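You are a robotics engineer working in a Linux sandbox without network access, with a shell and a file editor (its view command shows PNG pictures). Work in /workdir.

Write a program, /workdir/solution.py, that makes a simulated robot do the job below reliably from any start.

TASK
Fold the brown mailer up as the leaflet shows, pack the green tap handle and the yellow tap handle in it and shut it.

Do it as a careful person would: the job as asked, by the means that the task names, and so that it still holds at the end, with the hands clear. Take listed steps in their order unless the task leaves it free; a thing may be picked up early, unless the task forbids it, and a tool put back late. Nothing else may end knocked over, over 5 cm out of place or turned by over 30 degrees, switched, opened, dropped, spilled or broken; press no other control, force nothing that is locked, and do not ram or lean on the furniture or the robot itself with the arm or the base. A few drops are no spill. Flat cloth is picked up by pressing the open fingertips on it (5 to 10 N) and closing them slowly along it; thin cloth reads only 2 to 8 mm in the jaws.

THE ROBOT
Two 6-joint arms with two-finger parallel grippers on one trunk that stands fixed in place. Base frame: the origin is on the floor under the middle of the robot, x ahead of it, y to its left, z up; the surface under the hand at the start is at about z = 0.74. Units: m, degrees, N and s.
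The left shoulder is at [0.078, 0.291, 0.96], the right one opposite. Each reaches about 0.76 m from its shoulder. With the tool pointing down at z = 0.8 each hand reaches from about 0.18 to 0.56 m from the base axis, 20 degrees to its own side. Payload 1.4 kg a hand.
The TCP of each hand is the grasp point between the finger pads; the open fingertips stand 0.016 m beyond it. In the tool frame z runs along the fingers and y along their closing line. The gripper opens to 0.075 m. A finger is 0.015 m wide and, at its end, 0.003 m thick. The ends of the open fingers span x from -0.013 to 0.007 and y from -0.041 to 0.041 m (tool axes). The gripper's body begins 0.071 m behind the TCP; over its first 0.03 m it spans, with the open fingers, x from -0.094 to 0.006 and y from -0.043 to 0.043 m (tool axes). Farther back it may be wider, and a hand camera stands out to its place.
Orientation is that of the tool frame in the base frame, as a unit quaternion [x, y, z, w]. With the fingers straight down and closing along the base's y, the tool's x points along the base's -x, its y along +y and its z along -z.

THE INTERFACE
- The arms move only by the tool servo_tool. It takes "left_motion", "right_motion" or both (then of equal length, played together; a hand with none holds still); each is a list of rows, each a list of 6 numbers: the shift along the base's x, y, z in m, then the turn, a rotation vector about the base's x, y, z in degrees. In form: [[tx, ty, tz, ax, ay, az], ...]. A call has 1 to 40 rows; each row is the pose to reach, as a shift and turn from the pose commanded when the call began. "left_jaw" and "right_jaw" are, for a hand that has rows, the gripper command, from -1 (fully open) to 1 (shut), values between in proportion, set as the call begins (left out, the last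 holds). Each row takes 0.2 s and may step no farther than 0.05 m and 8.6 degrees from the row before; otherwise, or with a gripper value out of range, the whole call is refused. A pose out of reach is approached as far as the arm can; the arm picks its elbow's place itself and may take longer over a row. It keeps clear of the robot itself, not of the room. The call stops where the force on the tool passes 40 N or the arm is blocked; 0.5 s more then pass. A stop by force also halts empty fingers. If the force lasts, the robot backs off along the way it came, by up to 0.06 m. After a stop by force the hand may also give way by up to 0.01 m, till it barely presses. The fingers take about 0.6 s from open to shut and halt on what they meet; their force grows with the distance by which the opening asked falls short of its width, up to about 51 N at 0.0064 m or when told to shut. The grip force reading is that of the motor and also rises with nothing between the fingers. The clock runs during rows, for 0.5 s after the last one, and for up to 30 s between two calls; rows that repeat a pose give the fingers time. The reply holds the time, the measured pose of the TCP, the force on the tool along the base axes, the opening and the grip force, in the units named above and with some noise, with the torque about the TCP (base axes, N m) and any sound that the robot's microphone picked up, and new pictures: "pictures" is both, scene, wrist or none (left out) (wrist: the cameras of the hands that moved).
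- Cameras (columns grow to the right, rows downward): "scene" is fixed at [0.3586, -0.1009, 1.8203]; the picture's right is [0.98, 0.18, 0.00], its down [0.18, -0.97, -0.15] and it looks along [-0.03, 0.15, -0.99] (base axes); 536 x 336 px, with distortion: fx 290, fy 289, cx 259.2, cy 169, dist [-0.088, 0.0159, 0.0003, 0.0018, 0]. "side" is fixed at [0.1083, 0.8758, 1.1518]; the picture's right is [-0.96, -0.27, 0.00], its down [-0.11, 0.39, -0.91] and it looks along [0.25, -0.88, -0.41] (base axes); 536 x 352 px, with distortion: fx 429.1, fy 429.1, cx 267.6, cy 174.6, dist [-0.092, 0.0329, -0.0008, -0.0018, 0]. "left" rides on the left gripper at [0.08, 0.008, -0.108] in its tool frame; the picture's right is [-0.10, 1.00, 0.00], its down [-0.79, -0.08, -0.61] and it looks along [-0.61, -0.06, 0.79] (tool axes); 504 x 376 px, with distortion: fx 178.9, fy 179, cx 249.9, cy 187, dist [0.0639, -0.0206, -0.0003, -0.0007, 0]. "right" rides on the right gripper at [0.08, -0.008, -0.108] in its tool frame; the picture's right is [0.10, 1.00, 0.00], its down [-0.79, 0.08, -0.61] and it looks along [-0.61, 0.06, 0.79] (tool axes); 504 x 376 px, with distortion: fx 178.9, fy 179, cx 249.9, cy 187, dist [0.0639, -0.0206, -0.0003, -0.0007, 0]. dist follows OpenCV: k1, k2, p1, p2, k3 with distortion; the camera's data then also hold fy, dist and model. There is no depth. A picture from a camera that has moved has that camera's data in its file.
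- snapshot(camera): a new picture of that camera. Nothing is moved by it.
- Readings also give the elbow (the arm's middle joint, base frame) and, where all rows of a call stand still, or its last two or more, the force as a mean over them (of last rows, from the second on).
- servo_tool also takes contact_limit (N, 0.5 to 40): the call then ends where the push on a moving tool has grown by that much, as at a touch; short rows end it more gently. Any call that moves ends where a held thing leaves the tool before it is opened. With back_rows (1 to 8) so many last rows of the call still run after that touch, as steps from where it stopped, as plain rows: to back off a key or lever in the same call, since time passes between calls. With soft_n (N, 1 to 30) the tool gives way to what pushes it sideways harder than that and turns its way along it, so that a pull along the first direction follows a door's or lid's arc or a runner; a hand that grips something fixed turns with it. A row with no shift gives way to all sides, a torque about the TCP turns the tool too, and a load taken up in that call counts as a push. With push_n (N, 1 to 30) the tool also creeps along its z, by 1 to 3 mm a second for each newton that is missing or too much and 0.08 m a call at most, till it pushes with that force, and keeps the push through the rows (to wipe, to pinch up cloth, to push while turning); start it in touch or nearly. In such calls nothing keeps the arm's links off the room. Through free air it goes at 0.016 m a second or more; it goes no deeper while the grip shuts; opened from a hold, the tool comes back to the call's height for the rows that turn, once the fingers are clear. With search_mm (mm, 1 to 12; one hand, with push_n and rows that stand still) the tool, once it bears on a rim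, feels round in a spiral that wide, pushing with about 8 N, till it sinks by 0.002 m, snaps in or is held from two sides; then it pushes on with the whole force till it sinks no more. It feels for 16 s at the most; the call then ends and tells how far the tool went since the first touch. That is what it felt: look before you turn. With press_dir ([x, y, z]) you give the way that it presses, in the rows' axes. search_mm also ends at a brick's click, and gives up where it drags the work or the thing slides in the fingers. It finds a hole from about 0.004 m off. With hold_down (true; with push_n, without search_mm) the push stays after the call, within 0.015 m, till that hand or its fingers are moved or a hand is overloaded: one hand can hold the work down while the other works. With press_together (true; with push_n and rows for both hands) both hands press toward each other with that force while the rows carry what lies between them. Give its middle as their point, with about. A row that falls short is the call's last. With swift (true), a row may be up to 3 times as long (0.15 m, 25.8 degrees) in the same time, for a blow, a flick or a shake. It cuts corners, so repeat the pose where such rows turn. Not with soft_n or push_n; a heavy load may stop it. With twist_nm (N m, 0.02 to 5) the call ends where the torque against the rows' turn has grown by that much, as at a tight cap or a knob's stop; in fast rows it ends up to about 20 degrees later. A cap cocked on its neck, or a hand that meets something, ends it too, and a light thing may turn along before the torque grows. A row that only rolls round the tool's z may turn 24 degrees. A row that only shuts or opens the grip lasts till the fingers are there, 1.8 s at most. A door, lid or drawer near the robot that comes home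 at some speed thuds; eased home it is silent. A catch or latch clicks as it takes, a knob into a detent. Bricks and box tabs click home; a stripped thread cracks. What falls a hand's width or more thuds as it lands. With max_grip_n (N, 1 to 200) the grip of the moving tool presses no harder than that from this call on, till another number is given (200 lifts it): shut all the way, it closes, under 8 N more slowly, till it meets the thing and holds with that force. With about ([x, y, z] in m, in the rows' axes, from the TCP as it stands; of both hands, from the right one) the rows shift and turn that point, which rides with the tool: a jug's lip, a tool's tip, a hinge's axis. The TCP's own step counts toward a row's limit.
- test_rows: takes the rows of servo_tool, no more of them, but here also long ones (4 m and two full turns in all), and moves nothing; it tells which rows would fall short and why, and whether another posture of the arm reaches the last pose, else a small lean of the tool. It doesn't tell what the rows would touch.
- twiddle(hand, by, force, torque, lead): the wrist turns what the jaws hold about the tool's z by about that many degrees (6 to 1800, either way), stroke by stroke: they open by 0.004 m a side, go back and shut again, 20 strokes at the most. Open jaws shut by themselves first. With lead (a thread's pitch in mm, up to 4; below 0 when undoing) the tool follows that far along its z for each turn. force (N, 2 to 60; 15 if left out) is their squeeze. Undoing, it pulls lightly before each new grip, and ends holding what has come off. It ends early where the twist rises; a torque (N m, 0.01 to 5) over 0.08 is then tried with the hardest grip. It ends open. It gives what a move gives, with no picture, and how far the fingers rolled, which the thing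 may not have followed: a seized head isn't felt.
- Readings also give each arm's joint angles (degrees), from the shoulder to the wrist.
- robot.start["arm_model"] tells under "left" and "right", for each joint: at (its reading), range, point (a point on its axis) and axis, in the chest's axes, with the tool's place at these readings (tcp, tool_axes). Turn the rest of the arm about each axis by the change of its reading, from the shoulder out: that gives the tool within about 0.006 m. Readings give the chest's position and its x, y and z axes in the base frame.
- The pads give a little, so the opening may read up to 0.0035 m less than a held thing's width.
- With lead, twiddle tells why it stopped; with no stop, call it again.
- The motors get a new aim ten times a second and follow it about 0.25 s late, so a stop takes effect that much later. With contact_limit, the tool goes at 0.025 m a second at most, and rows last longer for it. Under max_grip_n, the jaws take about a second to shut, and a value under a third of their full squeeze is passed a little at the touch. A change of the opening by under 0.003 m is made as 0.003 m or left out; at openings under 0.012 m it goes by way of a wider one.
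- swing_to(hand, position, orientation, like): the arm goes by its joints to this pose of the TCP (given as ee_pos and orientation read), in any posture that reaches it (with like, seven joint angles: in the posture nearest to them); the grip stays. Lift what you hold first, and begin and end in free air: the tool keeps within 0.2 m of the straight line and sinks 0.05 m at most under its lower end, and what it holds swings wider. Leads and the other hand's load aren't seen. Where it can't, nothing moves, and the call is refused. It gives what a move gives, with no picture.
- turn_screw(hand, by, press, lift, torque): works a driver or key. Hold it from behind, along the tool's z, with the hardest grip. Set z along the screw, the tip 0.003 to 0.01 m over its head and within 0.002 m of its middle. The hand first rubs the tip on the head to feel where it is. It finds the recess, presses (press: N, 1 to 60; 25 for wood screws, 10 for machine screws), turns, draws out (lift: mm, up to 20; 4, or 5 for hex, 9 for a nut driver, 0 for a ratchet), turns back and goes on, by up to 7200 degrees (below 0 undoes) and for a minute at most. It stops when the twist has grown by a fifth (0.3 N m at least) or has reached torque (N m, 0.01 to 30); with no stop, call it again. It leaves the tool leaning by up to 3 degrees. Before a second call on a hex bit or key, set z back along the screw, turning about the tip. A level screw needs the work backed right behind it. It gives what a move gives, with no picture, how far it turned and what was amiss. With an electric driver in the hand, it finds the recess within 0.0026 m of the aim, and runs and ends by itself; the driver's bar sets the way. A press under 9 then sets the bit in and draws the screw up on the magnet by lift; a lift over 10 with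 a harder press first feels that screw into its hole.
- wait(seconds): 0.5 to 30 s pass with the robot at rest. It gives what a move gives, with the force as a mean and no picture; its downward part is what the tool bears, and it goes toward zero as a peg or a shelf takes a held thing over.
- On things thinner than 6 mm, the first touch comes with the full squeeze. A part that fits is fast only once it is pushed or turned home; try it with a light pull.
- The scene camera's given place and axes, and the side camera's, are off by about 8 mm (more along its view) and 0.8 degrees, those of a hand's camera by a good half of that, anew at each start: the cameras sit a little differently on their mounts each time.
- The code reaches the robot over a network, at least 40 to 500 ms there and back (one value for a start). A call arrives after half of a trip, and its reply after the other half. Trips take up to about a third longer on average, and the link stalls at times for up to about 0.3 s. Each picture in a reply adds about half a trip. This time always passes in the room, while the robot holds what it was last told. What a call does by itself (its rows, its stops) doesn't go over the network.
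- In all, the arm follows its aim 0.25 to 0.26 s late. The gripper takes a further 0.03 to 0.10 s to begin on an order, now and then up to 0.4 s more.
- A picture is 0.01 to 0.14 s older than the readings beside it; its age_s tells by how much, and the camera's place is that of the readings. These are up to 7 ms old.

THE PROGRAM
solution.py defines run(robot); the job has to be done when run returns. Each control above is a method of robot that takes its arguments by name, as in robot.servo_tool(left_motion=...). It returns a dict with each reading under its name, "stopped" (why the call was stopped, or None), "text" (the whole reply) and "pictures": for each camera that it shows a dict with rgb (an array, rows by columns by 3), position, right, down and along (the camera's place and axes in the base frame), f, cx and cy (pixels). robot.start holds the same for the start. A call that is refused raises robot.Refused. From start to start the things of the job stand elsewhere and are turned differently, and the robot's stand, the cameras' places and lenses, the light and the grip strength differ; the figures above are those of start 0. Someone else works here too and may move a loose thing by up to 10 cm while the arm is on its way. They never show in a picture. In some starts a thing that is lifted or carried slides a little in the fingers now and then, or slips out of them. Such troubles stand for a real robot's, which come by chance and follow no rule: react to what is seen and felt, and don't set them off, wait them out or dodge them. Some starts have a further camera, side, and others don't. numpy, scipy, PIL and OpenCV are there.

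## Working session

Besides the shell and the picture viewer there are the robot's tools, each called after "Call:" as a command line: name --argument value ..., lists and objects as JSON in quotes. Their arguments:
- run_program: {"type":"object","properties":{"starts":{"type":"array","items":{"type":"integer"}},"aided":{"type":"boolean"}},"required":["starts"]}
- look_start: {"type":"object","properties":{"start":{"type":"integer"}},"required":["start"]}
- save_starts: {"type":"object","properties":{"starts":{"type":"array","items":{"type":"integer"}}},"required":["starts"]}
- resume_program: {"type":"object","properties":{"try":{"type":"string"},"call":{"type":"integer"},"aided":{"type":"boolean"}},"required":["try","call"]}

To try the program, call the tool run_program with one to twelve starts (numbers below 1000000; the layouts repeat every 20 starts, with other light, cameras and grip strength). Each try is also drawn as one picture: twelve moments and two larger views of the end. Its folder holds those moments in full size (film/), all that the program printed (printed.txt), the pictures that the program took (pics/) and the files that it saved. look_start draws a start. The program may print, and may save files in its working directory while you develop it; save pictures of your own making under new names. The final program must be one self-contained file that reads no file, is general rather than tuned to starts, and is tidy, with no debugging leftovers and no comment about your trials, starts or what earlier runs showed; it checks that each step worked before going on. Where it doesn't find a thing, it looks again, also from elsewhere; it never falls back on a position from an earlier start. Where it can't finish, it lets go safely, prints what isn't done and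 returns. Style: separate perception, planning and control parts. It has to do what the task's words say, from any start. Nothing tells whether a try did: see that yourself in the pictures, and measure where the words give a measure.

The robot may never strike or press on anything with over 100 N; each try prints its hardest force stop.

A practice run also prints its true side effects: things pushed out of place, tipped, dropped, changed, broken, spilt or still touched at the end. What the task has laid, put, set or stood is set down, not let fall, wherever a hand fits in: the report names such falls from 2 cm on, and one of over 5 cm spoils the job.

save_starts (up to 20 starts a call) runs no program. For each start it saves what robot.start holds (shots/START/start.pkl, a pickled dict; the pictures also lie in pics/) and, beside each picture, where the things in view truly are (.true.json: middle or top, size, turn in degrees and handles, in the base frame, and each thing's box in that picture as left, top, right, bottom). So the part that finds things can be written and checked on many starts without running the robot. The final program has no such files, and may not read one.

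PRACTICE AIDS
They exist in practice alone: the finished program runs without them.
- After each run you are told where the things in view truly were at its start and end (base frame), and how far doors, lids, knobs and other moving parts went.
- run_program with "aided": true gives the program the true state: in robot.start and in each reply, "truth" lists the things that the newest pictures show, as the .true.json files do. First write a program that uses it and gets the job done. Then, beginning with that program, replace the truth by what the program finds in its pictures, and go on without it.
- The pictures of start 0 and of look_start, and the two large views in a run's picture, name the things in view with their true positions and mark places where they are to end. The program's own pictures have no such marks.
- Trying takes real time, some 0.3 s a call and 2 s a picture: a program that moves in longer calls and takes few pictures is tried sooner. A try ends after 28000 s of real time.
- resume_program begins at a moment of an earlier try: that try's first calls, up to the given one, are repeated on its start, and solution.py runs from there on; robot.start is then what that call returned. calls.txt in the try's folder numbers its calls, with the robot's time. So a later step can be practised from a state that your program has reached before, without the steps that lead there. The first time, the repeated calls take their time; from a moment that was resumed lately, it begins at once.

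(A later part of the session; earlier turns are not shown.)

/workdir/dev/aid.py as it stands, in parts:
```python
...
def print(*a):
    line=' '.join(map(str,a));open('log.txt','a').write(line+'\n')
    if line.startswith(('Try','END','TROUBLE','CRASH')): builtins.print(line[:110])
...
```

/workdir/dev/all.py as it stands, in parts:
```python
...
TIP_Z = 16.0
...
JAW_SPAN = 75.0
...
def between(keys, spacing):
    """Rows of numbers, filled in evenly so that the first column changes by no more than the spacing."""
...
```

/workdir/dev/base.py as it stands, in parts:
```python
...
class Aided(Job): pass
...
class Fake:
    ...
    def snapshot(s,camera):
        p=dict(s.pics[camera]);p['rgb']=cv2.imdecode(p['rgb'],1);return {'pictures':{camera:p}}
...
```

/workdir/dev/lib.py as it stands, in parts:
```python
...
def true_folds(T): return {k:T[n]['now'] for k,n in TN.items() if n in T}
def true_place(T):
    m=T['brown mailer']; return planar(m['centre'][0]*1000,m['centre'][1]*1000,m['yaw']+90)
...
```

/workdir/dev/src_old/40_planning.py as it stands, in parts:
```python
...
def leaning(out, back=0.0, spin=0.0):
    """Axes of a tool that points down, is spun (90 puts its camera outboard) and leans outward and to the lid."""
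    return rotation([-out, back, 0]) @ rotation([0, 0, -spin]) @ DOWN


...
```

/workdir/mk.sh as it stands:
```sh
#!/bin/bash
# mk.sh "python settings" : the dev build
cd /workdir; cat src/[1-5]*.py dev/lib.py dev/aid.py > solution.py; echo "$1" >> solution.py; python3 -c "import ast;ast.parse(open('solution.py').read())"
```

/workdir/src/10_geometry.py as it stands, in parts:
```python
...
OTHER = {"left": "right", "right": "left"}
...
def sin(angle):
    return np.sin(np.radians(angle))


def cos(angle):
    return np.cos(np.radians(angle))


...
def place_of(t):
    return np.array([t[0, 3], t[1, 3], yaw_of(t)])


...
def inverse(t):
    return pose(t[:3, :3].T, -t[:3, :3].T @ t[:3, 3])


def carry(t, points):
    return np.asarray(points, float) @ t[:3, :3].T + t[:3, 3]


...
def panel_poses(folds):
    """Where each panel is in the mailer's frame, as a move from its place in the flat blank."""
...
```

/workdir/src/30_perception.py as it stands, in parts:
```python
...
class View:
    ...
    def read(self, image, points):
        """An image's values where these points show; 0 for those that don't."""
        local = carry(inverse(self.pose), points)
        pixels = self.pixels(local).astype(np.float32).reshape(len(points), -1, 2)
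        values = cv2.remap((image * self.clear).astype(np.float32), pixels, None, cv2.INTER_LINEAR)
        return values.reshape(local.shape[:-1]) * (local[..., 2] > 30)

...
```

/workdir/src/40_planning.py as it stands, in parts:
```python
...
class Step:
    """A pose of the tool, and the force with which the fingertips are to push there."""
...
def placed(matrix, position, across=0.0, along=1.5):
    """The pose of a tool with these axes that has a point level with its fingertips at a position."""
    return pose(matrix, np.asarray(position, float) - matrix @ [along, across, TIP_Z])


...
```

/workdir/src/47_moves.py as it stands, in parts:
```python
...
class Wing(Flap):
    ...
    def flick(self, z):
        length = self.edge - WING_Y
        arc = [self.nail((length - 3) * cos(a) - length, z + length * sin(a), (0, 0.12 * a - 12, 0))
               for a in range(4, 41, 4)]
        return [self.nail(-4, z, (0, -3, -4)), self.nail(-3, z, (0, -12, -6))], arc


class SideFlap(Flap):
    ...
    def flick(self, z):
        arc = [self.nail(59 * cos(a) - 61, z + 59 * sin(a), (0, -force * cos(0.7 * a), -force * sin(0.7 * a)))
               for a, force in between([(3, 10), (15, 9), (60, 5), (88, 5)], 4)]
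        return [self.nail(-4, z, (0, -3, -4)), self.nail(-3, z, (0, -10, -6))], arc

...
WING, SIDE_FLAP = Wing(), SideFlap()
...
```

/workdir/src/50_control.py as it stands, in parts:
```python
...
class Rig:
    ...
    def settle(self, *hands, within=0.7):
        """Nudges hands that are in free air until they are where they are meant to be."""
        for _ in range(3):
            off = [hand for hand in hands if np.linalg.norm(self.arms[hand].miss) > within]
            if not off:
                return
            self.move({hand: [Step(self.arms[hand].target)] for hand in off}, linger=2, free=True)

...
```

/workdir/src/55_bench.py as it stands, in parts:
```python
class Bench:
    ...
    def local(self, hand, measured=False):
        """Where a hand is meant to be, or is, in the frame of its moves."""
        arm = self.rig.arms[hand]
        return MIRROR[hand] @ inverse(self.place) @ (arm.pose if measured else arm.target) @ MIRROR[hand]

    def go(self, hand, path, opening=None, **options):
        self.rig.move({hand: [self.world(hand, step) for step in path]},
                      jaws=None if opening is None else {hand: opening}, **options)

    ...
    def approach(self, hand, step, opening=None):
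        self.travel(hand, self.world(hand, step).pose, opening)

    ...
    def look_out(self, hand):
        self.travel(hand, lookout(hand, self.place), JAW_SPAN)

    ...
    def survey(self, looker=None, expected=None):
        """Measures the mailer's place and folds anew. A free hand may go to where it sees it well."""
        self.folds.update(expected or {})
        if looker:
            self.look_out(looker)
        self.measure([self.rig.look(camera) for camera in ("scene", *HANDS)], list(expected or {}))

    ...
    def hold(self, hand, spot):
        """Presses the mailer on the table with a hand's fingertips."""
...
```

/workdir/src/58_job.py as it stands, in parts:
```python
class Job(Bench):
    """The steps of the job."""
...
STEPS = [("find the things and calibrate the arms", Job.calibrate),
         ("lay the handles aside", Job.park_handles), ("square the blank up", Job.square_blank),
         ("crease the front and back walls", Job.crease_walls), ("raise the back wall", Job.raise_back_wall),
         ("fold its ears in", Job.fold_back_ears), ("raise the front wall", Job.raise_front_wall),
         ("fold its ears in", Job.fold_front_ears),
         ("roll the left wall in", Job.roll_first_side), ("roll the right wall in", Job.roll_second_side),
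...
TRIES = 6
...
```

```bash
cd /workdir; cat > dev/x4.py <<'EOF'

def exp(s):
    spy=s.rig.robot;flap=SIDE_FLAP
    for worker in ("left",):
        holder=OTHER[worker];s.hold(holder,"floor's side");s.survey(worker)
        def nail(): return carry(s.local(worker,True),(5,JAW_SPAN/2,TIP_Z))-[0,flap.edge,0]
        def ang():
            spy.T={};spy.snapshot(camera=worker);F=true_folds(spy.T)
            P=place_of(inverse(s.place)@s.C@true_place(spy.T)).round(1) if 'brown mailer' in spy.T else np.zeros(3)
            return '/'.join(f"{F.get(worker+' '+n,np.nan):.0f}" for n in('outer','top','inner'))+f"b{P[1]}"
        def st(a=True): n=nail();return f"[{n[1]:.1f} {n[2]:.1f}]"+(ang() if a else "")
        V=[((14,-18),10,6,-26),((14,-18),16,6,-26),((7,-18),12,4,-26),((22,-18),12,6,-26),((14,-6),12,6,-26),((14,-28),12,6,-26),((30,-18),12,6,-26),((14,-18),10,6,26),((14,-18),10,6,-26)]
        for k,(lean,F,D,X) in enumerate(V):
            flap.flick_lean=lean;flap.flick_x=X
            if k==0: s.approach(worker,flap.nail(20,40),JAW_SPAN)
            s.go(worker,[flap.nail(8,12)],free=True);s.rig.settle(worker)
            s.go(worker,[flap.nail(8,-2),flap.nail(8,-2,(0,0,-2))],speed=3);z=nail()[2];out=[st(False)]
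            s.go(worker,[flap.nail(-4,z,(0,-3,-4)),flap.nail(-3,z,(0,-F,-D))],speed=3);out.append(st())
            arc=lambda A:[flap.nail(59*cos(a)-61,z+59*sin(a),(0,-F*cos(.7*a),-F*sin(.7*a))) for a in A]
            for A in ((3,),(7,),(11,),(15,)):
                s.go(worker,arc(A),speed=3);out.append(st())
            _,b,zz=nail();s.go(worker,[flap.nail(b+3,zz+2),flap.nail(10,zz+8)],speed=8)
            print('X',worker[0],lean,F,D,X,*out,'rest',ang())
        s.look_out(worker)
Aided.exp=exp;Job.exp=exp;STEPS[8:]=[('exp',exp)];TRIES=1;RESUME=('082_start117',8)
EOF
./mk.sh "$(cat dev/x4.py)"
```

```text
(no output)
```

Call:
resume_program --try "082_start117" --call 543 --aided true

```text
start 117: the program ran to its end; ended at 1157 s after 118 calls; force stops 1, the hardest at 40 N; side effects: none; picture: runs/083_start117/film.png
truly, at the start (base frame, m): brown mailer middle [0.306, -0.048, 0.741], turned -103.0 degrees; green tap handle middle [0.482, 0.299, 0.749], turned -139.0 degrees; brown mailer inside top [0.31, -0.049, 0.743], turned -103.0 degrees; yellow tap handle middle [0.392, -0.34, 0.749], turned 125.0 degrees; brown mailer left outer wall middle [0.336, 0.083, 0.741], turned to -0.0 degrees (shut 90.0, open 0.0); brown mailer left wall top middle [0.343, 0.116, 0.741], turned to -0.0 degrees (shut 90.0, open 0.0); brown mailer left inner wall middle [0.351, 0.148, 0.741], turned to -0.0 degrees (shut 90.0, open 0.0); brown mailer left front ear middle [0.255, 0.09, 0.741], turned to -0.0 degrees (shut 90.0, open 0.0); brown mailer left back ear middle [0.412, 0.054, 0.741], turned to 0.0 degrees (shut 90.0, open 0.0); brown mailer right back ear middle [0.357, -0.185, 0.741], turned to 0.0 degrees (shut 90.0,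 open 0.0); brown mailer right lid wing middle [0.439, -0.195, 0.741], turned to 0.0 degrees (shut 90.0, open 0.0); brown mailer right wall top middle [0.268, -0.211, 0.741], turned to -0.0 degrees (shut 90.0, open 0.0); brown mailer right inner wall middle [0.261, -0.243, 0.741], turned to -0.0 degrees (shut 90.0, open 0.0); brown mailer right outer wall middle [0.276, -0.178, 0.741], turned to -0.0 degrees (shut 90.0, open 0.0); brown mailer front wall middle [0.226, -0.029, 0.741], turned to 0.0 degrees (shut 90.0, open 0.0); brown mailer back wall middle [0.386, -0.066, 0.741], turned to -0.0 degrees (shut 90.0, open 0.0)
truly, at the end (base frame, m): brown mailer middle [0.44, -0.014, 0.741], turned -83.0 degrees; green tap handle middle [0.411, 0.417, 0.749], turned -179.0 degrees; brown mailer inside top [0.444, -0.013, 0.743], turned -83.0 degrees; yellow tap handle middle [0.417, -0.408, 0.749], turned -179.0 degrees; brown mailer right inner wall middle [0.464, -0.213, 0.742], turned to 0.0 degrees (shut 90.0, open 0.0); brown mailer left inner wall middle [0.417, 0.186, 0.742], turned to 0.7 degrees (shut 90.0, open 0.0); brown mailer right wall top middle [0.46, -0.18, 0.742], turned to -0.1 degrees (shut 90.0, open 0.0)
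truly, parts that move: brown mailer left outer wall turns from 90 (shut) to 0 (open) degrees: -0 at the start, -0 to 2.5 on the way, 0.1 at the end; brown mailer left wall top turns from 90 (shut) to 0 (open) degrees: -0 at the start, -0.1 to 8.2 on the way, 0.7 at the end; brown mailer left inner wall turns from 90 (shut) to 0 (open) degrees: -0 at the start, -0 to 8.2 on the way, 0.7 at the end; brown mailer left front ear turns from 90 (shut) to 0 (open) degrees: -0 at the start, -0.8 to 169.6 on the way, 91.5 at the end; brown mailer left back ear turns from 90 (shut) to 0 (open) degrees: 0 at the start, -24.9 to 165.8 on the way, 88.1 at the end; brown mailer right back ear turns from 90 (shut) to 0 (open) degrees: 0 at the start, -24.9 to 171.5 on the way, 88.3 at the end; brown mailer right lid wing turns from 90 (shut) to 0 (open) degrees: 0 at the start, 0 to 49.9 on the way, 22.5 at the end; brown mailer right wall top turns from 90 (shut) to 0 (open) degrees: -0 at the start, -0.1 to -0 on the way, -0.1 at the end
Try 1 to exp: a move ended early: stopped in row 10 (left hand): the force on the tool passed its limit at 40 
TROUBLE 8 exp
```

```bash
cd /workdir; cat $(ls -d runs/* | tail -1)/log.txt | cut -c1-260
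```

```text
== 8 exp call 543 t 0
35 exp c546 [428.2, -13.5, 5.0] d[0, 0, 0] e[-2.4, -1.4, -0.8] fit214  | Rfe~91/87 Rw~19/23
X l (14, -18) 10 6 -26 [8.3 -0.3] [-3.6 0.0]0/-0/0b0.2 [-4.0 3.6]1/0/0b0.2 [-3.9 8.1]2/2/2b0.2 [-3.9 10.2]2/3/3b0.2 [-4.7 14.3]2/4/4b0.2 rest 0/1/1b0.2
X l (14, -18) 16 6 -26 [8.4 -0.0] [-7.5 0.5]0/1/1b-1.8 [-7.9 8.3]2/2/2b-1.7 [-7.7 9.6]2/3/3b-1.7 [-8.3 12.8]2/5/5b-1.7 [-9.5 16.7]-0/8/8b-1.7 rest -0/0/1b-1.7
X l (7, -18) 12 4 -26 [8.3 -0.6] [-7.1 0.2]0/0/1b-1.7 [-7.3 7.4]2/2/2b-1.7 [-7.4 9.1]2/3/3b-1.7 [-7.7 13.0]2/5/5b-1.7 [-8.3 16.9]2/7/6b-1.7 rest -0/0/1b-1.7
X l (22, -18) 12 6 -26 [7.4 0.2] [-7.0 0.2]-0/0/0b-2.7 [-7.4 4.3]1/0/0b-2.7 [-7.1 7.5]2/1/1b-2.7 [-7.7 10.9]2/3/3b-2.7 [-7.8 13.4]2/4/4b-2.7 rest 0/1/1b-2.7
X l (14, -6) 12 6 -26 [8.5 -0.8] [-7.7 -0.6]0/1/1b-2.7 [-7.7 6.6]2/2/1b-2.7 [-8.4 11.2]2/4/4b-2.7 [-8.3 12.2]2/4/4b-2.7 [-8.5 13.5]2/5/5b-2.7 rest 0/1/1b-2.7
X l (14, -28) 12 6 -26 [8.2 0.1] [-8.1 0.7]0/1/1b-2.7 [-8.5 3.7]1/1/1b-3.7 [-8.3 7.4]2/1/1b-3.7 [-8.5 11.0]2/3/2b-3.7 [-9.3 14.5]2/4/4b-3.7 rest 0/1/1b-3.7
  STOP stopped in row 10 (left hand): the force on the tool passed its limit at 40 N (the readings are from
Try 1 to exp: a move ended early: stopped in row 10 (left hand): the force on the tool passed its limit at 40 N (the readings are from after the stop); the commanded pose is now the measured one.
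  at ['exp:2527', 'go:1708', 'move:2443', 'move:1608', 'play:1649']
  state B=72 F=66 Lbe=88 Lfe=92 Lt=1 Li=1 Rbe=88 Rfe=87
TROUBLE 8 exp
```

```bash
cd /workdir; cat > dev/x4.py <<'EOF'

def exp(s):
    spy=s.rig.robot;flap=SIDE_FLAP
    for worker in ("left",):
        holder=OTHER[worker];s.hold(holder,"floor's side");s.survey(worker)
        def nail(): return carry(s.local(worker,True),(5,JAW_SPAN/2,TIP_Z))-[0,flap.edge,0]
        def ang():
            spy.T={};spy.snapshot(camera=worker);F=true_folds(spy.T)
            P=place_of(inverse(s.place)@s.C@true_place(spy.T)).round(1) if 'brown mailer' in spy.T else np.zeros(3)
            return '/'.join(f"{F.get(worker+' '+n,np.nan):.0f}" for n in('outer','top','inner'))+f"b{P[1]}"
        def st(a=True): n=nail();return f"[{n[1]:.1f} {n[2]:.1f}]"+(ang() if a else "")
        for k in range(2):
            if k==0: s.approach(worker,flap.nail(20,40),JAW_SPAN)
            s.go(worker,[flap.nail(8,12)],free=True);s.rig.settle(worker)
            s.go(worker,[flap.nail(8,-2),flap.nail(8,-2,(0,0,-2))],speed=3);z=nail()[2];out=[st(False)]
            bite,arc=flap.flick(z)
            s.go(worker,bite,speed=3);out.append(st())
            if k==0:
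                s.go(worker,arc,speed=3);out.append(st())
            else:
                for j in range(0,len(arc),2):
                    s.go(worker,arc[j:j+2],speed=3);out.append(st())
            _,b,zz=nail();s.go(worker,[flap.nail(b+3,zz+2),flap.nail(10,zz+8)],speed=8)
            print('X',worker[0],*out,'rest',ang())
        s.look_out(worker)
Aided.exp=exp;Job.exp=exp;STEPS[8:]=[('exp',exp)];TRIES=1;RESUME=('082_start117',8)
EOF
./mk.sh "$(cat dev/x4.py)"
```

```text
(no output)
```

Call:
resume_program --try "082_start117" --call 543 --aided true

```text
start 117: the program ran to its end; ended at 1077 s after 52 calls; force stops 0; side effects: handle box is still touched; handle box right back ear is still touched; picture: runs/084_start117/film.png
truly, at the start (base frame, m): brown mailer middle [0.306, -0.048, 0.741], turned -103.0 degrees; green tap handle middle [0.482, 0.299, 0.749], turned -139.0 degrees; brown mailer inside top [0.31, -0.049, 0.743], turned -103.0 degrees; yellow tap handle middle [0.392, -0.34, 0.749], turned 125.0 degrees; brown mailer left outer wall middle [0.336, 0.083, 0.741], turned to -0.0 degrees (shut 90.0, open 0.0); brown mailer left wall top middle [0.343, 0.116, 0.741], turned to -0.0 degrees (shut 90.0, open 0.0); brown mailer left inner wall middle [0.351, 0.148, 0.741], turned to -0.0 degrees (shut 90.0, open 0.0); brown mailer left front ear middle [0.255, 0.09, 0.741], turned to -0.0 degrees (shut 90.0, open 0.0); brown mailer left back ear middle [0.412, 0.054, 0.741], turned to 0.0 degrees (shut 90.0, open 0.0); brown mailer right back ear middle [0.357, -0.185, 0.741], turned to 0.0 degrees (shut 90.0, open 0.0); brown mailer right lid wing middle [0.439, -0.195, 0.741], turned to 0.0 degrees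 (shut 90.0, open 0.0); brown mailer right wall top middle [0.268, -0.211, 0.741], turned to -0.0 degrees (shut 90.0, open 0.0); brown mailer right inner wall middle [0.261, -0.243, 0.741], turned to -0.0 degrees (shut 90.0, open 0.0); brown mailer right outer wall middle [0.276, -0.178, 0.741], turned to -0.0 degrees (shut 90.0, open 0.0); brown mailer front wall middle [0.226, -0.029, 0.741], turned to 0.0 degrees (shut 90.0, open 0.0); brown mailer back wall middle [0.386, -0.066, 0.741], turned to -0.0 degrees (shut 90.0, open 0.0)
truly, at the end (base frame, m): brown mailer middle [0.44, -0.01, 0.741], turned -84.0 degrees; green tap handle middle [0.411, 0.417, 0.749], turned -179.0 degrees; brown mailer inside top [0.444, -0.009, 0.743], turned -84.0 degrees; yellow tap handle middle [0.417, -0.408, 0.749], turned -179.0 degrees; brown mailer right back ear middle [0.489, -0.106, 0.776], turned to 88.0 degrees (shut 90.0, open 0.0); brown mailer right front ear middle [0.408, -0.115, 0.777], turned to 87.4 degrees (shut 90.0, open 0.0); brown mailer right outer wall middle [0.454, -0.143, 0.742], turned to 0.1 degrees (shut 90.0, open 0.0); brown mailer back wall middle [0.501, -0.004, 0.771], turned to 72.6 degrees (shut 90.0, open 0.0); brown mailer front wall middle [0.377, -0.016, 0.769], turned to 66.0 degrees (shut 90.0, open 0.0); brown mailer right wall top middle [0.458, -0.177, 0.742], turned to -0.1 degrees (shut 90.0, open 0.0); brown mailer right inner wall middle [0.461, -0.21, 0.742], turned to 0.0 degrees (shut 90.0, open 0.0); brown mailer left lid wing middle [0.537, 0.115, 0.831], turned to 0.1 degrees (shut 90.0, open 0.0); brown mailer right lid wing middle [0.555, -0.111, 0.838], turned to 22.5 degrees (shut 90.0, open 0.0); brown mailer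 lid middle [0.549, 0.001, 0.831], turned to -34.1 degrees (shut 90.0, open 0.0); brown mailer left front ear middle [0.388, 0.084, 0.777], turned to 91.6 degrees (shut 90.0, open 0.0); brown mailer left back ear middle [0.469, 0.094, 0.776], turned to 88.1 degrees (shut 90.0, open 0.0)
truly, parts that move: brown mailer left outer wall turns from 90 (shut) to 0 (open) degrees: -0 at the start, -0 to 5.9 on the way, 0.5 at the end; brown mailer left wall top turns from 90 (shut) to 0 (open) degrees: -0 at the start, -0.5 to 10.8 on the way, -0.5 at the end; brown mailer left inner wall turns from 90 (shut) to 0 (open) degrees: -0 at the start, -0.5 to 10.3 on the way, -0.5 at the end; brown mailer left front ear turns from 90 (shut) to 0 (open) degrees: -0 at the start, -0 to 91.7 on the way, 91.6 at the end; brown mailer left back ear turns from 90 (shut) to 0 (open) degrees: 0 at the start, 0 to 88.2 on the way, 88.1 at the end; brown mailer right back ear turns from 90 (shut) to 0 (open) degrees: 0 at the start, 0 to 89 on the way, 88 at the end; brown mailer right lid wing turns from 90 (shut) to 0 (open) degrees: 0 at the start, 0 to 22.6 on the way, 22.5 at the end; brown mailer right wall top turns from 90 (shut) to 0 (open) degrees: -0 at the start, -0.1 to -0 on the way, -0.1 at the end
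END t 1076.9
```

```bash
cd /workdir; cat $(ls -d runs/* | tail -1)/log.txt | cut -c1-460
```

```text
== 8 exp call 543 t 0
35 exp c546 [428.3, -13.5, 5.0] d[0, 0, 0] e[-2.3, -1.3, -0.8] fit216  | Rfe~91/87 Rw~19/23
X l [8.2 -0.2] [-3.7 0.0]0/-0/0b0.1 [-59.3 50.5]0/-0/-0b0.2 rest 0/-0/-0b0.2
X l [8.0 -0.1] [-4.1 0.0]0/-0/-0b0.1 [-4.3 8.3]2/2/2b0.1 [-4.4 12.6]2/3/3b0.1 [-5.1 18.7]3/6/5b0.1 [-6.7 25.1]4/8/7b0.1 [-8.7 30.7]5/9/9b0.1 [-10.4 35.2]6/11/10b0.1 [-33.9 42.4]0/-0/-0b0.2 [-37.2 44.6]0/-0/-0b0.2 [-41.6 48.0]0/-0/-0b0.2 [-47.5 50.1]0/-0/-0b0.2 [-52.0 50.4]0/-0/-0b0.2 [-58.2 50.9]0/-0/-0b0.2 [-60.9 50.7]0/-0/-0b0.2 rest 0/-0/-0b0.2
END t 1076.9
```

```bash
cd /workdir; cat > dev/x4.py <<'EOF'

def exp(s):
    spy=s.rig.robot;flap=SIDE_FLAP
    for worker in ("left","right"):
        holder=OTHER[worker];s.look_out(worker);s.hold(holder,"floor's side");s.survey(worker)
        def nail(): return carry(s.local(worker,True),(5,JAW_SPAN/2,TIP_Z))-[0,flap.edge,0]
        def st():
            spy.T={};spy.snapshot(camera=worker);F=true_folds(spy.T);n=nail()
            P=place_of(inverse(s.place)@s.C@true_place(spy.T)).round(1) if 'brown mailer' in spy.T else np.zeros(3)
            a=[F.get(worker+' '+n,np.nan) for n in('outer','top','inner')]
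            t=panel_poses(dict(zip(('left outer','left top','left inner'),a)))['left inner'];r=carry(inverse(t),n+[0,flap.edge,0])
            return f"[{n[1]:.0f} {n[2]:.0f}] {a[0]:.0f}/{a[1]:.0f}/{a[2]:.0f} r{r[1]-flap.edge:.1f},{r[2]:.1f} b{P[1]};"
        s.approach(worker,flap.nail(20,40),JAW_SPAN)
        s.go(worker,[flap.nail(8,12)],free=True);s.rig.settle(worker)
        s.go(worker,[flap.nail(8,-2),flap.nail(8,-2,(0,0,-2))],speed=3);z=nail()[2];out=[]
        bite=[flap.nail(-4,z,(0,-3,-4)),flap.nail(-3,z,(0,-12,-6))]
        arc=[flap.nail(62*cos(a)-65,z+62*sin(a),(0,-force*cos(way),-force*sin(way))) for a,force,way in between(KEYS,4)]
        s.go(worker,bite,speed=3);out.append(st())
        for j in range(0,len(arc),2):
            s.go(worker,arc[j:j+2],speed=3);out.append(st())
        _,b,zz=nail();s.go(worker,[flap.nail(b+3,zz+2),flap.nail(10,zz+8)],speed=8)
        print('X',worker[0],*out,'rest',st())
        s.look_out(worker)
KEYS=[(3,12,4),(20,12,20),(40,11,38),(60,8,52),(80,6,64)]
Aided.exp=exp;Job.exp=exp;STEPS[8:]=[('exp',exp)];TRIES=1;RESUME=('082_start117',8)
EOF
./mk.sh "$(cat dev/x4.py)"
```

```text
(no output)
```

Call:
resume_program --try "082_start117" --call 543 --aided true

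```text
start 117: the program ran to its end; ended at 1118 s after 84 calls; force stops 0; side effects: handle box is still touched; handle box left back ear is still touched; picture: runs/085_start117/film.png
truly, at the start (base frame, m): brown mailer middle [0.306, -0.048, 0.741], turned -103.0 degrees; green tap handle middle [0.482, 0.299, 0.749], turned -139.0 degrees; brown mailer inside top [0.31, -0.049, 0.743], turned -103.0 degrees; yellow tap handle middle [0.392, -0.34, 0.749], turned 125.0 degrees; brown mailer left outer wall middle [0.336, 0.083, 0.741], turned to -0.0 degrees (shut 90.0, open 0.0); brown mailer left wall top middle [0.343, 0.116, 0.741], turned to -0.0 degrees (shut 90.0, open 0.0); brown mailer left inner wall middle [0.351, 0.148, 0.741], turned to -0.0 degrees (shut 90.0, open 0.0); brown mailer left front ear middle [0.255, 0.09, 0.741], turned to -0.0 degrees (shut 90.0, open 0.0); brown mailer left back ear middle [0.412, 0.054, 0.741], turned to 0.0 degrees (shut 90.0, open 0.0); brown mailer right back ear middle [0.357, -0.185, 0.741], turned to 0.0 degrees (shut 90.0, open 0.0); brown mailer right lid wing middle [0.439, -0.195, 0.741], turned to 0.0 degrees (shut 90.0, open 0.0); brown mailer right wall top middle [0.268, -0.211, 0.741], turned to -0.0 degrees (shut 90.0, open 0.0); brown mailer right inner wall middle [0.261, -0.243, 0.741], turned to -0.0 degrees (shut 90.0, open 0.0); brown mailer right outer wall middle [0.276, -0.178, 0.741], turned to -0.0 degrees (shut 90.0, open 0.0); brown mailer front wall middle [0.226, -0.029, 0.741], turned to 0.0 degrees (shut 90.0, open 0.0); brown mailer back wall middle [0.386, -0.066, 0.741], turned to -0.0 degrees (shut 90.0, open 0.0)
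truly, at the end (base frame, m): brown mailer middle [0.439, -0.01, 0.741], turned -84.0 degrees; green tap handle middle [0.411, 0.417, 0.749], turned -179.0 degrees; brown mailer inside top [0.443, -0.009, 0.743], turned -84.0 degrees; yellow tap handle middle [0.417, -0.408, 0.749], turned -179.0 degrees; brown mailer left back ear middle [0.468, 0.095, 0.776], turned to 86.2 degrees (shut 90.0, open 0.0); brown mailer left front ear middle [0.387, 0.085, 0.777], turned to 90.9 degrees (shut 90.0, open 0.0); brown mailer left outer wall middle [0.426, 0.124, 0.742], turned to 0.7 degrees (shut 90.0, open 0.0); brown mailer front wall middle [0.375, -0.016, 0.769], turned to 66.0 degrees (shut 90.0, open 0.0); brown mailer back wall middle [0.499, -0.004, 0.771], turned to 72.6 degrees (shut 90.0, open 0.0); brown mailer left wall top middle [0.423, 0.157, 0.742], turned to -0.7 degrees (shut 90.0, open 0.0); brown mailer left inner wall middle [0.419, 0.19, 0.742], turned to -0.7 degrees (shut 90.0, open 0.0); brown mailer left lid wing middle [0.536, 0.115, 0.831], turned to 0.1 degrees (shut 90.0, open 0.0); brown mailer lid middle [0.547, 0.001, 0.831], turned to -34.1 degrees (shut 90.0, open 0.0); brown mailer right lid wing middle [0.553, -0.112, 0.838], turned to 22.5 degrees (shut 90.0, open 0.0); brown mailer right back ear middle [0.487, -0.106, 0.776], turned to 88.0 degrees (shut 90.0, open 0.0); brown mailer right front ear middle [0.406, -0.114, 0.777], turned to 87.3 degrees (shut 90.0, open 0.0)
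truly, parts that move: brown mailer left outer wall turns from 90 (shut) to 0 (open) degrees: -0 at the start, -0 to 3.3 on the way, 0.7 at the end; brown mailer left wall top turns from 90 (shut) to 0 (open) degrees: -0 at the start, -0.7 to 13.6 on the way, -0.7 at the end; brown mailer left inner wall turns from 90 (shut) to 0 (open) degrees: -0 at the start, -0.8 to 13.3 on the way, -0.7 at the end; brown mailer left front ear turns from 90 (shut) to 0 (open) degrees: -0 at the start, -0 to 91.7 on the way, 90.9 at the end; brown mailer left back ear turns from 90 (shut) to 0 (open) degrees: 0 at the start, 0 to 88.2 on the way, 86.2 at the end; brown mailer right back ear turns from 90 (shut) to 0 (open) degrees: 0 at the start, 0 to 89 on the way, 88 at the end; brown mailer right lid wing turns from 90 (shut) to 0 (open) degrees: 0 at the start, 0 to 22.6 on the way, 22.5 at the end; brown mailer right wall top turns from 90 (shut) to 0 (open) degrees: -0 at the start, -0.1 to 28.6 on the way, 11.1 at the end
END t 1117.5
```

```bash
cd /workdir; cat $(ls -d runs/* | tail -1)/log.txt | cut -c1-660
```

```text
== 8 exp call 543 t 0
35 exp c546 [428.3, -13.5, 5.0] d[0, 0, 0] e[-2.3, -1.3, -0.8] fit216  | Rfe~91/87 Rw~18/23
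X l [-4 0] 0/-0/0 r-4.2,0.3 b0.1; [-5 9] 2/2/2 r-4.5,1.1 b0.2; [-5 13] 2/4/4 r-4.3,1.2 b0.2; [-6 18] 2/6/6 r-4.1,1.6 b0.2; [-8 23] 2/9/9 r-4.1,2.0 b0.2; [-9 28] 2/12/11 r-4.0,2.0 b0.2; [-11 32] 2/13/12 r-3.9,2.3 b0.2; [-13 36] 3/14/13 r-4.1,2.6 b0.2; [-39 40] 1/-1/-1 r-39.6,38.9 b0.2; [-41 42] 1/-1/-1 r-41.6,41.8 b0.2; [-44 44] 1/-1/-1 r-45.1,43.9 b0.2; [-49 48] 1/-1/-1 r-49.5,47.4 b0.2; [-54 51] 1/-1/-1 r-54.8,49.9 b0.2; rest [9 59] 1/-1/-1 r8.5,59.0 b0.2;
36 exp c592 [427.9, -13.7, 6.5] d[0, 0, 1] e[-1.7, -0.5, 0.7] fit214  | 
X r [-4 -1] 0/-0/0 r-4.0,-0.9 b0.3; [-4 5] 2/1/1 r-3.8,0.1 b0.3; [-4 9] 1/3/3 r-3.5,0.6 b0.3; [-5 14] 1/5/5 r-3.8,0.7 b0.3; [-6 19] 1/8/8 r-3.9,0.8 b0.5; [-7 23] 0/11/11 r-3.6,1.0 b0.5; [-10 27] 0/13/13 r-4.0,1.5 b0.5; [-12 33] 0/17/15 r-3.4,1.9 b0.5; [-16 38] -0/21/17 r-3.3,1.9 b0.5; [-20 43] -0/24/19 r-3.2,2.1 b0.5; [-25 49] -0/28/24 r-3.1,2.2 b0.5; [-30 52] -0/29/29 r-3.2,2.6 b0.5; [-34 55] -0/29/33 r-2.5,3.0 b0.5; rest [11 64] 0/11/12 r29.8,29.4 b0.5;
END t 1117.5
```

```bash
cd /workdir; python3 - <<'EOF'
s=open('dev/x4.py').read()
s=s.replace("spy=s.rig.robot;flap=SIDE_FLAP","spy=s.rig.robot;flap=SIDE_FLAP;flap.flick_lean=(14,-18,-12)")
s=s.replace('for worker in ("left","right"):','for worker in ("left",):')
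s=s.replace("KEYS=[(3,12,4),(20,12,20),(40,11,38),(60,8,52),(80,6,64)]","KEYS=[(3,11,4),(20,11,18),(40,10,34),(60,8,48),(88,6,62)]")
open('dev/x4.py','w').write(s)
EOF
./mk.sh "$(cat dev/x4.py)"
```

```text
(no output)
```

Call:
resume_program --try "082_start117" --call 543 --aided true

```text
start 117: the program ran to its end; ended at 1050 s after 40 calls; force stops 0; side effects: handle box is still touched; handle box right back ear is still touched; picture: runs/086_start117/film.png
truly, at the start (base frame, m): brown mailer middle [0.306, -0.048, 0.741], turned -103.0 degrees; green tap handle middle [0.482, 0.299, 0.749], turned -139.0 degrees; brown mailer inside top [0.31, -0.049, 0.743], turned -103.0 degrees; yellow tap handle middle [0.392, -0.34, 0.749], turned 125.0 degrees; brown mailer left outer wall middle [0.336, 0.083, 0.741], turned to -0.0 degrees (shut 90.0, open 0.0); brown mailer left wall top middle [0.343, 0.116, 0.741], turned to -0.0 degrees (shut 90.0, open 0.0); brown mailer left inner wall middle [0.351, 0.148, 0.741], turned to -0.0 degrees (shut 90.0, open 0.0); brown mailer left front ear middle [0.255, 0.09, 0.741], turned to -0.0 degrees (shut 90.0, open 0.0); brown mailer left back ear middle [0.412, 0.054, 0.741], turned to 0.0 degrees (shut 90.0, open 0.0); brown mailer right back ear middle [0.357, -0.185, 0.741], turned to 0.0 degrees (shut 90.0, open 0.0); brown mailer right lid wing middle [0.439, -0.195, 0.741], turned to 0.0 degrees (shut 90.0, open 0.0); brown mailer right wall top middle [0.268, -0.211, 0.741], turned to -0.0 degrees (shut 90.0, open 0.0); brown mailer right inner wall middle [0.261, -0.243, 0.741], turned to -0.0 degrees (shut 90.0, open 0.0); brown mailer right outer wall middle [0.276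, -0.178, 0.741], turned to -0.0 degrees (shut 90.0, open 0.0); brown mailer front wall middle [0.226, -0.029, 0.741], turned to 0.0 degrees (shut 90.0, open 0.0); brown mailer back wall middle [0.386, -0.066, 0.741], turned to -0.0 degrees (shut 90.0, open 0.0)
truly, at the end (base frame, m): brown mailer middle [0.44, -0.01, 0.741], turned -84.0 degrees; green tap handle middle [0.411, 0.417, 0.749], turned -179.0 degrees; brown mailer inside top [0.444, -0.009, 0.743], turned -84.0 degrees; yellow tap handle middle [0.417, -0.408, 0.749], turned -179.0 degrees; brown mailer right back ear middle [0.489, -0.106, 0.776], turned to 88.0 degrees (shut 90.0, open 0.0); brown mailer right front ear middle [0.408, -0.114, 0.777], turned to 87.4 degrees (shut 90.0, open 0.0); brown mailer right outer wall middle [0.454, -0.143, 0.742], turned to 0.1 degrees (shut 90.0, open 0.0); brown mailer back wall middle [0.501, -0.003, 0.771], turned to 72.6 degrees (shut 90.0, open 0.0); brown mailer front wall middle [0.377, -0.016, 0.769], turned to 66.0 degrees (shut 90.0, open 0.0); brown mailer right wall top middle [0.458, -0.177, 0.742], turned to -0.1 degrees (shut 90.0, open 0.0); brown mailer right inner wall middle [0.461, -0.209, 0.742], turned to 0.0 degrees (shut 90.0, open 0.0); brown mailer right lid wing middle [0.555, -0.111, 0.838], turned to 22.5 degrees (shut 90.0, open 0.0); brown mailer left lid wing middle [0.537, 0.115, 0.831], turned to 0.1 degrees (shut 90.0, open 0.0); brown mailer lid middle [0.548, 0.002, 0.831], turned to -34.1 degrees (shut 90.0, open 0.0); brown mailer left front ear middle [0.388, 0.085, 0.777], turned to 91.6 degrees (shut 90.0, open 0.0); brown mailer left back ear middle [0.468, 0.094, 0.776], turned to 88.1 degrees (shut 90.0, open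 0.0)
truly, parts that move: brown mailer left outer wall turns from 90 (shut) to 0 (open) degrees: -0 at the start, -0 to 1.9 on the way, 0.6 at the end; brown mailer left wall top turns from 90 (shut) to 0 (open) degrees: -0 at the start, -0.7 to 11.7 on the way, -0.7 at the end; brown mailer left inner wall turns from 90 (shut) to 0 (open) degrees: -0 at the start, -0.6 to 11.5 on the way, -0.6 at the end; brown mailer left front ear turns from 90 (shut) to 0 (open) degrees: -0 at the start, -0 to 91.7 on the way, 91.6 at the end; brown mailer left back ear turns from 90 (shut) to 0 (open) degrees: 0 at the start, 0 to 88.2 on the way, 88.1 at the end; brown mailer right back ear turns from 90 (shut) to 0 (open) degrees: 0 at the start, 0 to 89 on the way, 88 at the end; brown mailer right lid wing turns from 90 (shut) to 0 (open) degrees: 0 at the start, 0 to 22.6 on the way, 22.5 at the end; brown mailer right wall top turns from 90 (shut) to 0 (open) degrees: -0 at the start, -0.1 to -0 on the way, -0.1 at the end
END t 1049.4
```

```bash
cd /workdir; cat $(ls -d runs/* | tail -1)/log.txt | cut -c1-660
```

```text
== 8 exp call 543 t 0
35 exp c546 [428.3, -13.5, 5.0] d[0, 0, 0] e[-2.3, -1.3, -0.8] fit216  | Rfe~91/87 Rw~19/23
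X l [-4 0] 0/-0/0 r-3.7,0.2 b1.2; [-4 8] 2/2/1 r-3.8,1.6 b1.2; [-4 13] 2/4/4 r-3.5,1.8 b0.2; [-5 18] 2/6/6 r-3.6,1.9 b0.2; [-7 24] 2/9/9 r-3.4,2.3 b0.2; [-9 29] 2/12/12 r-3.6,2.1 b0.2; [-37 33] 1/-1/-1 r-36.9,32.4 b0.2; [-38 36] 1/-1/-1 r-38.0,35.9 b0.2; [-40 41] 1/-1/-1 r-40.6,40.8 b0.2; [-42 43] 1/-1/-1 r-42.7,42.6 b0.2; [-47 45] 1/-1/-1 r-47.3,44.5 b0.2; [-52 49] 1/-1/-1 r-52.6,48.5 b0.2; [-57 51] 1/-1/-1 r-57.4,49.9 b0.2; [-62 52] 1/-1/-1 r-62.8,51.6 b0.2; rest [9 61] 1/-1/-1 r8.5,61.1 b0.2;
END t 1049.4
```

```bash
cd /workdir; python3 - <<'EOF'
s=open('dev/x4.py').read()
s=s.replace("flap.flick_lean=(14,-18,-12)","flap.flick_lean=(8,-18,0)")
s=s.replace("KEYS=[(3,11,4),(20,11,18),(40,10,34),(60,8,48),(88,6,62)]","KEYS=[(3,11,4,8),(20,11,18,-2),(40,10,34,-10),(60,8,48,-12),(80,6,58,-12)]")
s=s.replace("arc=[flap.nail(62*cos(a)-65,z+62*sin(a),(0,-force*cos(way),-force*sin(way))) for a,force,way in between(KEYS,4)]",
"arc=[Step(placed(leaning(lean,-18),(flap.flick_x,flap.edge+62*cos(a)-65,z+62*sin(a)),JAW_SPAN/2,5),(0,-force*cos(way),-force*sin(way))) for a,force,way,lean in between(KEYS,4)]")
open('dev/x4.py','w').write(s)
EOF
./mk.sh "$(cat dev/x4.py)"; grep -n "def placed" -A12 src/40_planning.py; cat src/40_planning.py | sed -n 1,70p; sed -n 95,162p src/20_kinematics.py
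```

```text
21:def placed(matrix, position, across=0.0, along=1.5):
22-    """The pose of a tool with these axes that has a point level with its fingertips at a position."""
23-    return pose(matrix, np.asarray(position, float) - matrix @ [along, across, TIP_Z])
24-
25-
26-def shifted(t, shift):
27-    return pose(None, shift) @ t
28-
29-
30-def drawn_back(t, distance):
31-    return t @ pose(None, (0, 0, -distance))
32-
33-
# ======================================================================================
# Planning
# ======================================================================================

UP = np.array([0.0, 0.0, 1.0])
DOWN = np.diag([-1.0, 1.0, -1.0])


class Step:
    """A pose of the tool, and the force with which the fingertips are to push there."""

    def __init__(self, tool, push=(0, 0, 0)):
        self.pose = tool
        self.push = np.asarray(push, float)


def as_step(step):
    return step if isinstance(step, Step) else Step(step)


def placed(matrix, position, across=0.0, along=1.5):
    """The pose of a tool with these axes that has a point level with its fingertips at a position."""
    return pose(matrix, np.asarray(position, float) - matrix @ [along, across, TIP_Z])


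def shifted(t, shift):
    return pose(None, shift) @ t


def drawn_back(t, distance):
    return t @ pose(None, (0, 0, -distance))


def row_count(a, b, speed, spin, point=TIP):
    shift = np.linalg.norm(carry(b, point) - carry(a, point))
    turn = np.linalg.norm(rotation_vector(b[:3, :3] @ a[:3, :3].T))
    return max(1, int(np.ceil(max(shift / speed, turn / spin) - 1e-6)))


def subdivide(start, path, speed, spin):
    """The path in steps of one row, with the fingertips on straight lines."""
    steps = []
    for end in map(as_step, path):
        count = max(row_count(start.pose, end.pose, speed, spin),
                    int(np.ceil(np.linalg.norm(end.push - start.push) / 3 - 1e-6)))
        a, b = carry(start.pose, TIP), carry(end.pose, TIP)
        turn = rotation_vector(end.pose[:3, :3] @ start.pose[:3, :3].T)
        for share in np.arange(1, count + 1) / count:
            steps.append(Step(placed(rotation(turn * share) @ start.pose[:3, :3], a + (b - a) * share, along=0),
                              start.push + (end.push - start.push) * share))
        start = end
    return steps


def between(keys, spacing):
    """Rows of numbers, filled in evenly so that the first column changes by no more than the spacing."""
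    keys = np.array(keys, float)
    rows = [keys[0]]
    for a, b in zip(keys, keys[1:]):
        rows += list(np.linspace(a, b, int(np.ceil(abs(b[0] - a[0]) / spacing + 1e-6)) + 1)[1:])
    return rows



def box_points(low, high, spacing=10.0):
    """Points on the faces of a box."""
    ticks = [np.linspace(a, b, max(2, int(round((b - a) / spacing)) + 1)) for a, b in zip(low, high)]
    grid = np.stack(np.meshgrid(*ticks), axis=-1).reshape(-1, 3)
    return grid[((grid == low) | (grid == high)).any(axis=1)]


def finger_points(opening):
    """Points on the finger on the tool's +y side, in the tool's frame."""
    profile = np.array([(16, -4, 2.3), (0, -19, 4.9), (-10, -29, 6.8), (-30, -50, 14), (-40, -68, 18.5),
                        (-50, -94, 23), (-58, -94, 24)])
    points = []
    for z in np.r_[np.arange(16, -10, -3.0), np.arange(-10, -59, -6.0)]:
        heel, thick = (np.interp(-z, -profile[:, 0], profile[:, k]) for k in (1, 2))
        for x in np.linspace(heel, 7, int((7 - heel) / (3 if z > -10 else 7)) + 2):
            points += [(x, opening / 2 + t, z) for t in (0, thick)]
    return np.array(points)


@lru_cache
def hand_parts(opening):
    """Points on each of the gripper's parts, in the tool's frame: fingers, body, motors, camera."""
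    angles, heights = lattice(np.arange(0, 360, 20), np.arange(-190, -85, 10)).T
    finger = finger_points(opening)
    return [finger, finger * [1, -1, 1], box_points((-94, -43, -88), (6, 43, -58)),
            np.c_[-44 + 30 * cos(angles), 30 * sin(angles), heights],
            box_points((-10, -12, -122), (70, 12, -106)), box_points((68, -20, -122), (94, 20, -95))]


def hand_cloud(opening):
    return np.vstack(hand_parts(round(opening)))


def link_balls(chain, q):
    """Middles and radii of balls that cover the arm's links and wrist motors."""
    _, points, directions = chain.joints(q)
    middles = [*np.linspace(points[1], points[2], 8), *np.linspace(points[2], points[3], 10),
               points[3] + 15 * directions[3], points[3] - 15 * directions[3],
               *(points[4] + reach * directions[4] for reach in (-40, -15, 10, 32))]
    return np.array(middles), np.array([45.0] * 8 + [40.0] * 12 + [38.0] * 4)


BALL = unit(box_points((-1, -1, -1), (1, 1, 1), 0.4))


def arm_parts(chain, q, opening):
    """Points on each of an arm's parts, in the base frame."""
    middles, radii = link_balls(chain, q)
    balls = middles[:, None] + radii[:, None, None] * BALL
    return ([carry(chain.forward(q), part) for part in hand_parts(round(opening))]
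            + [link.reshape(-1, 3) for link in np.split(balls, [8, 20])])


def trunk_distance(points):
    """Distance from the space that the robot keeps free before its trunk."""
    beyond = np.stack([points[:, 0] - 165.0, points[:, 2] - 915.0, np.abs(points[:, 1]) - 450.0], axis=1)
    return np.linalg.norm(np.maximum(beyond, 0), axis=1) + np.minimum(beyond.max(axis=1), 0)


HAND_CORNERS = hand_cloud(JAW_SPAN)[ConvexHull(hand_cloud(JAW_SPAN)).vertices]


def trunk_gap(chain, q):
    middles, radii = link_balls(chain, q)
    return min(trunk_distance(carry(chain.forward(q), HAND_CORNERS)).min(), (trunk_distance(middles) - radii)[8:].min())
```

Call:
resume_program --try "082_start117" --call 543 --aided true

```text
start 117: the program ran to its end; ended at 1046 s after 38 calls; force stops 0; side effects: handle box is still touched; handle box right back ear is still touched; picture: runs/087_start117/film.png
truly, at the start (base frame, m): brown mailer middle [0.306, -0.048, 0.741], turned -103.0 degrees; green tap handle middle [0.482, 0.299, 0.749], turned -139.0 degrees; brown mailer inside top [0.31, -0.049, 0.743], turned -103.0 degrees; yellow tap handle middle [0.392, -0.34, 0.749], turned 125.0 degrees; brown mailer left outer wall middle [0.336, 0.083, 0.741], turned to -0.0 degrees (shut 90.0, open 0.0); brown mailer left wall top middle [0.343, 0.116, 0.741], turned to -0.0 degrees (shut 90.0, open 0.0); brown mailer left inner wall middle [0.351, 0.148, 0.741], turned to -0.0 degrees (shut 90.0, open 0.0); brown mailer left front ear middle [0.255, 0.09, 0.741], turned to -0.0 degrees (shut 90.0, open 0.0); brown mailer left back ear middle [0.412, 0.054, 0.741], turned to 0.0 degrees (shut 90.0, open 0.0); brown mailer right back ear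 middle [0.357, -0.185, 0.741], turned to 0.0 degrees (shut 90.0, open 0.0); brown mailer right lid wing middle [0.439, -0.195, 0.741], turned to 0.0 degrees (shut 90.0, open 0.0); brown mailer right wall top middle [0.268, -0.211, 0.741], turned to -0.0 degrees (shut 90.0, open 0.0); brown mailer right inner wall middle [0.261, -0.243, 0.741], turned to -0.0 degrees (shut 90.0, open 0.0); brown mailer right outer wall middle [0.276, -0.178, 0.741], turned to -0.0 degrees (shut 90.0, open 0.0); brown mailer front wall middle [0.226, -0.029, 0.741], turned to 0.0 degrees (shut 90.0, open 0.0); brown mailer back wall middle [0.386, -0.066, 0.741], turned to -0.0 degrees (shut 90.0, open 0.0)
truly, at the end (base frame, m): brown mailer middle [0.44, -0.01, 0.741], turned -84.0 degrees; green tap handle middle [0.411, 0.417, 0.749], turned -179.0 degrees; brown mailer inside top [0.444, -0.009, 0.743], turned -84.0 degrees; yellow tap handle middle [0.417, -0.408, 0.749], turned -179.0 degrees; brown mailer right back ear middle [0.489, -0.106, 0.776], turned to 87.9 degrees (shut 90.0, open 0.0); brown mailer right front ear middle [0.408, -0.114, 0.777], turned to 87.4 degrees (shut 90.0, open 0.0); brown mailer right outer wall middle [0.454, -0.143, 0.742], turned to 0.1 degrees (shut 90.0, open 0.0); brown mailer back wall middle [0.501, -0.004, 0.771], turned to 72.6 degrees (shut 90.0, open 0.0); brown mailer front wall middle [0.377, -0.016, 0.769], turned to 65.2 degrees (shut 90.0, open 0.0); brown mailer right wall top middle [0.457, -0.177, 0.742], turned to -0.1 degrees (shut 90.0, open 0.0); brown mailer right inner wall middle [0.461, -0.209, 0.742], turned to 0.0 degrees (shut 90.0, open 0.0); brown mailer left lid wing middle [0.537, 0.115, 0.831], turned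 to 0.1 degrees (shut 90.0, open 0.0); brown mailer right lid wing middle [0.555, -0.111, 0.838], turned to 22.6 degrees (shut 90.0, open 0.0); brown mailer lid middle [0.549, 0.001, 0.831], turned to -34.1 degrees (shut 90.0, open 0.0); brown mailer left front ear middle [0.387, 0.085, 0.777], turned to 91.7 degrees (shut 90.0, open 0.0); brown mailer left back ear middle [0.469, 0.094, 0.776], turned to 88.1 degrees (shut 90.0, open 0.0)
truly, parts that move: brown mailer left outer wall turns from 90 (shut) to 0 (open) degrees: -0 at the start, -0 to 1.6 on the way, 0 at the end; brown mailer left wall top turns from 90 (shut) to 0 (open) degrees: -0 at the start, -0.1 to 42.1 on the way, 17.5 at the end; brown mailer left inner wall turns from 90 (shut) to 0 (open) degrees: -0 at the start, -0 to 19.2 on the way, 5.3 at the end; brown mailer left front ear turns from 90 (shut) to 0 (open) degrees: -0 at the start, -0 to 114.8 on the way, 91.7 at the end; brown mailer left back ear turns from 90 (shut) to 0 (open) degrees: 0 at the start, 0 to 88.2 on the way, 88.1 at the end; brown mailer right back ear turns from 90 (shut) to 0 (open) degrees: 0 at the start, 0 to 89 on the way, 87.9 at the end; brown mailer right lid wing turns from 90 (shut) to 0 (open) degrees: 0 at the start, 0 to 22.6 on the way, 22.6 at the end; brown mailer right wall top turns from 90 (shut) to 0 (open) degrees: -0 at the start, -0.1 to -0 on the way, -0.1 at the end
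END t 1045.6
```

```bash
cd /workdir; cat $(ls -d runs/* | tail -1)/log.txt | cut -c1-660
```

```text
== 8 exp call 543 t 0
35 exp c546 [428.3, -13.4, 5.0] d[0, 0, 0] e[-2.3, -1.3, -0.8] fit216  | Rfe~91/87 Rw~18/23
X l [-4 -0] 0/-0/0 r-4.0,-0.2 b1.2; [-4 6] 2/1/1 r-3.8,0.8 b1.2; [-5 15] 2/5/5 r-3.9,0.8 b1.2; [-7 23] 2/9/9 r-4.0,1.3 b0.2; [-10 29] 2/12/12 r-3.8,1.4 b0.2; [-13 35] 2/16/15 r-3.7,1.8 b0.2; [-18 41] -0/24/16 r-3.3,1.9 b0.2; [-21 44] -0/28/17 r-3.2,2.0 b0.2; [-25 49] -0/33/18 r-3.0,2.4 b0.2; [-29 52] -0/37/18 r-2.7,2.6 b0.2; [-35 56] -0/42/19 r-2.6,2.5 b0.2; [-57 52] 0/18/5 r-38.0,44.9 b0.2; [-62 52] 0/18/5 r-42.5,47.5 b0.2; rest [10 60] 0/18/5 r26.8,27.2 b0.2;
END t 1045.6
```

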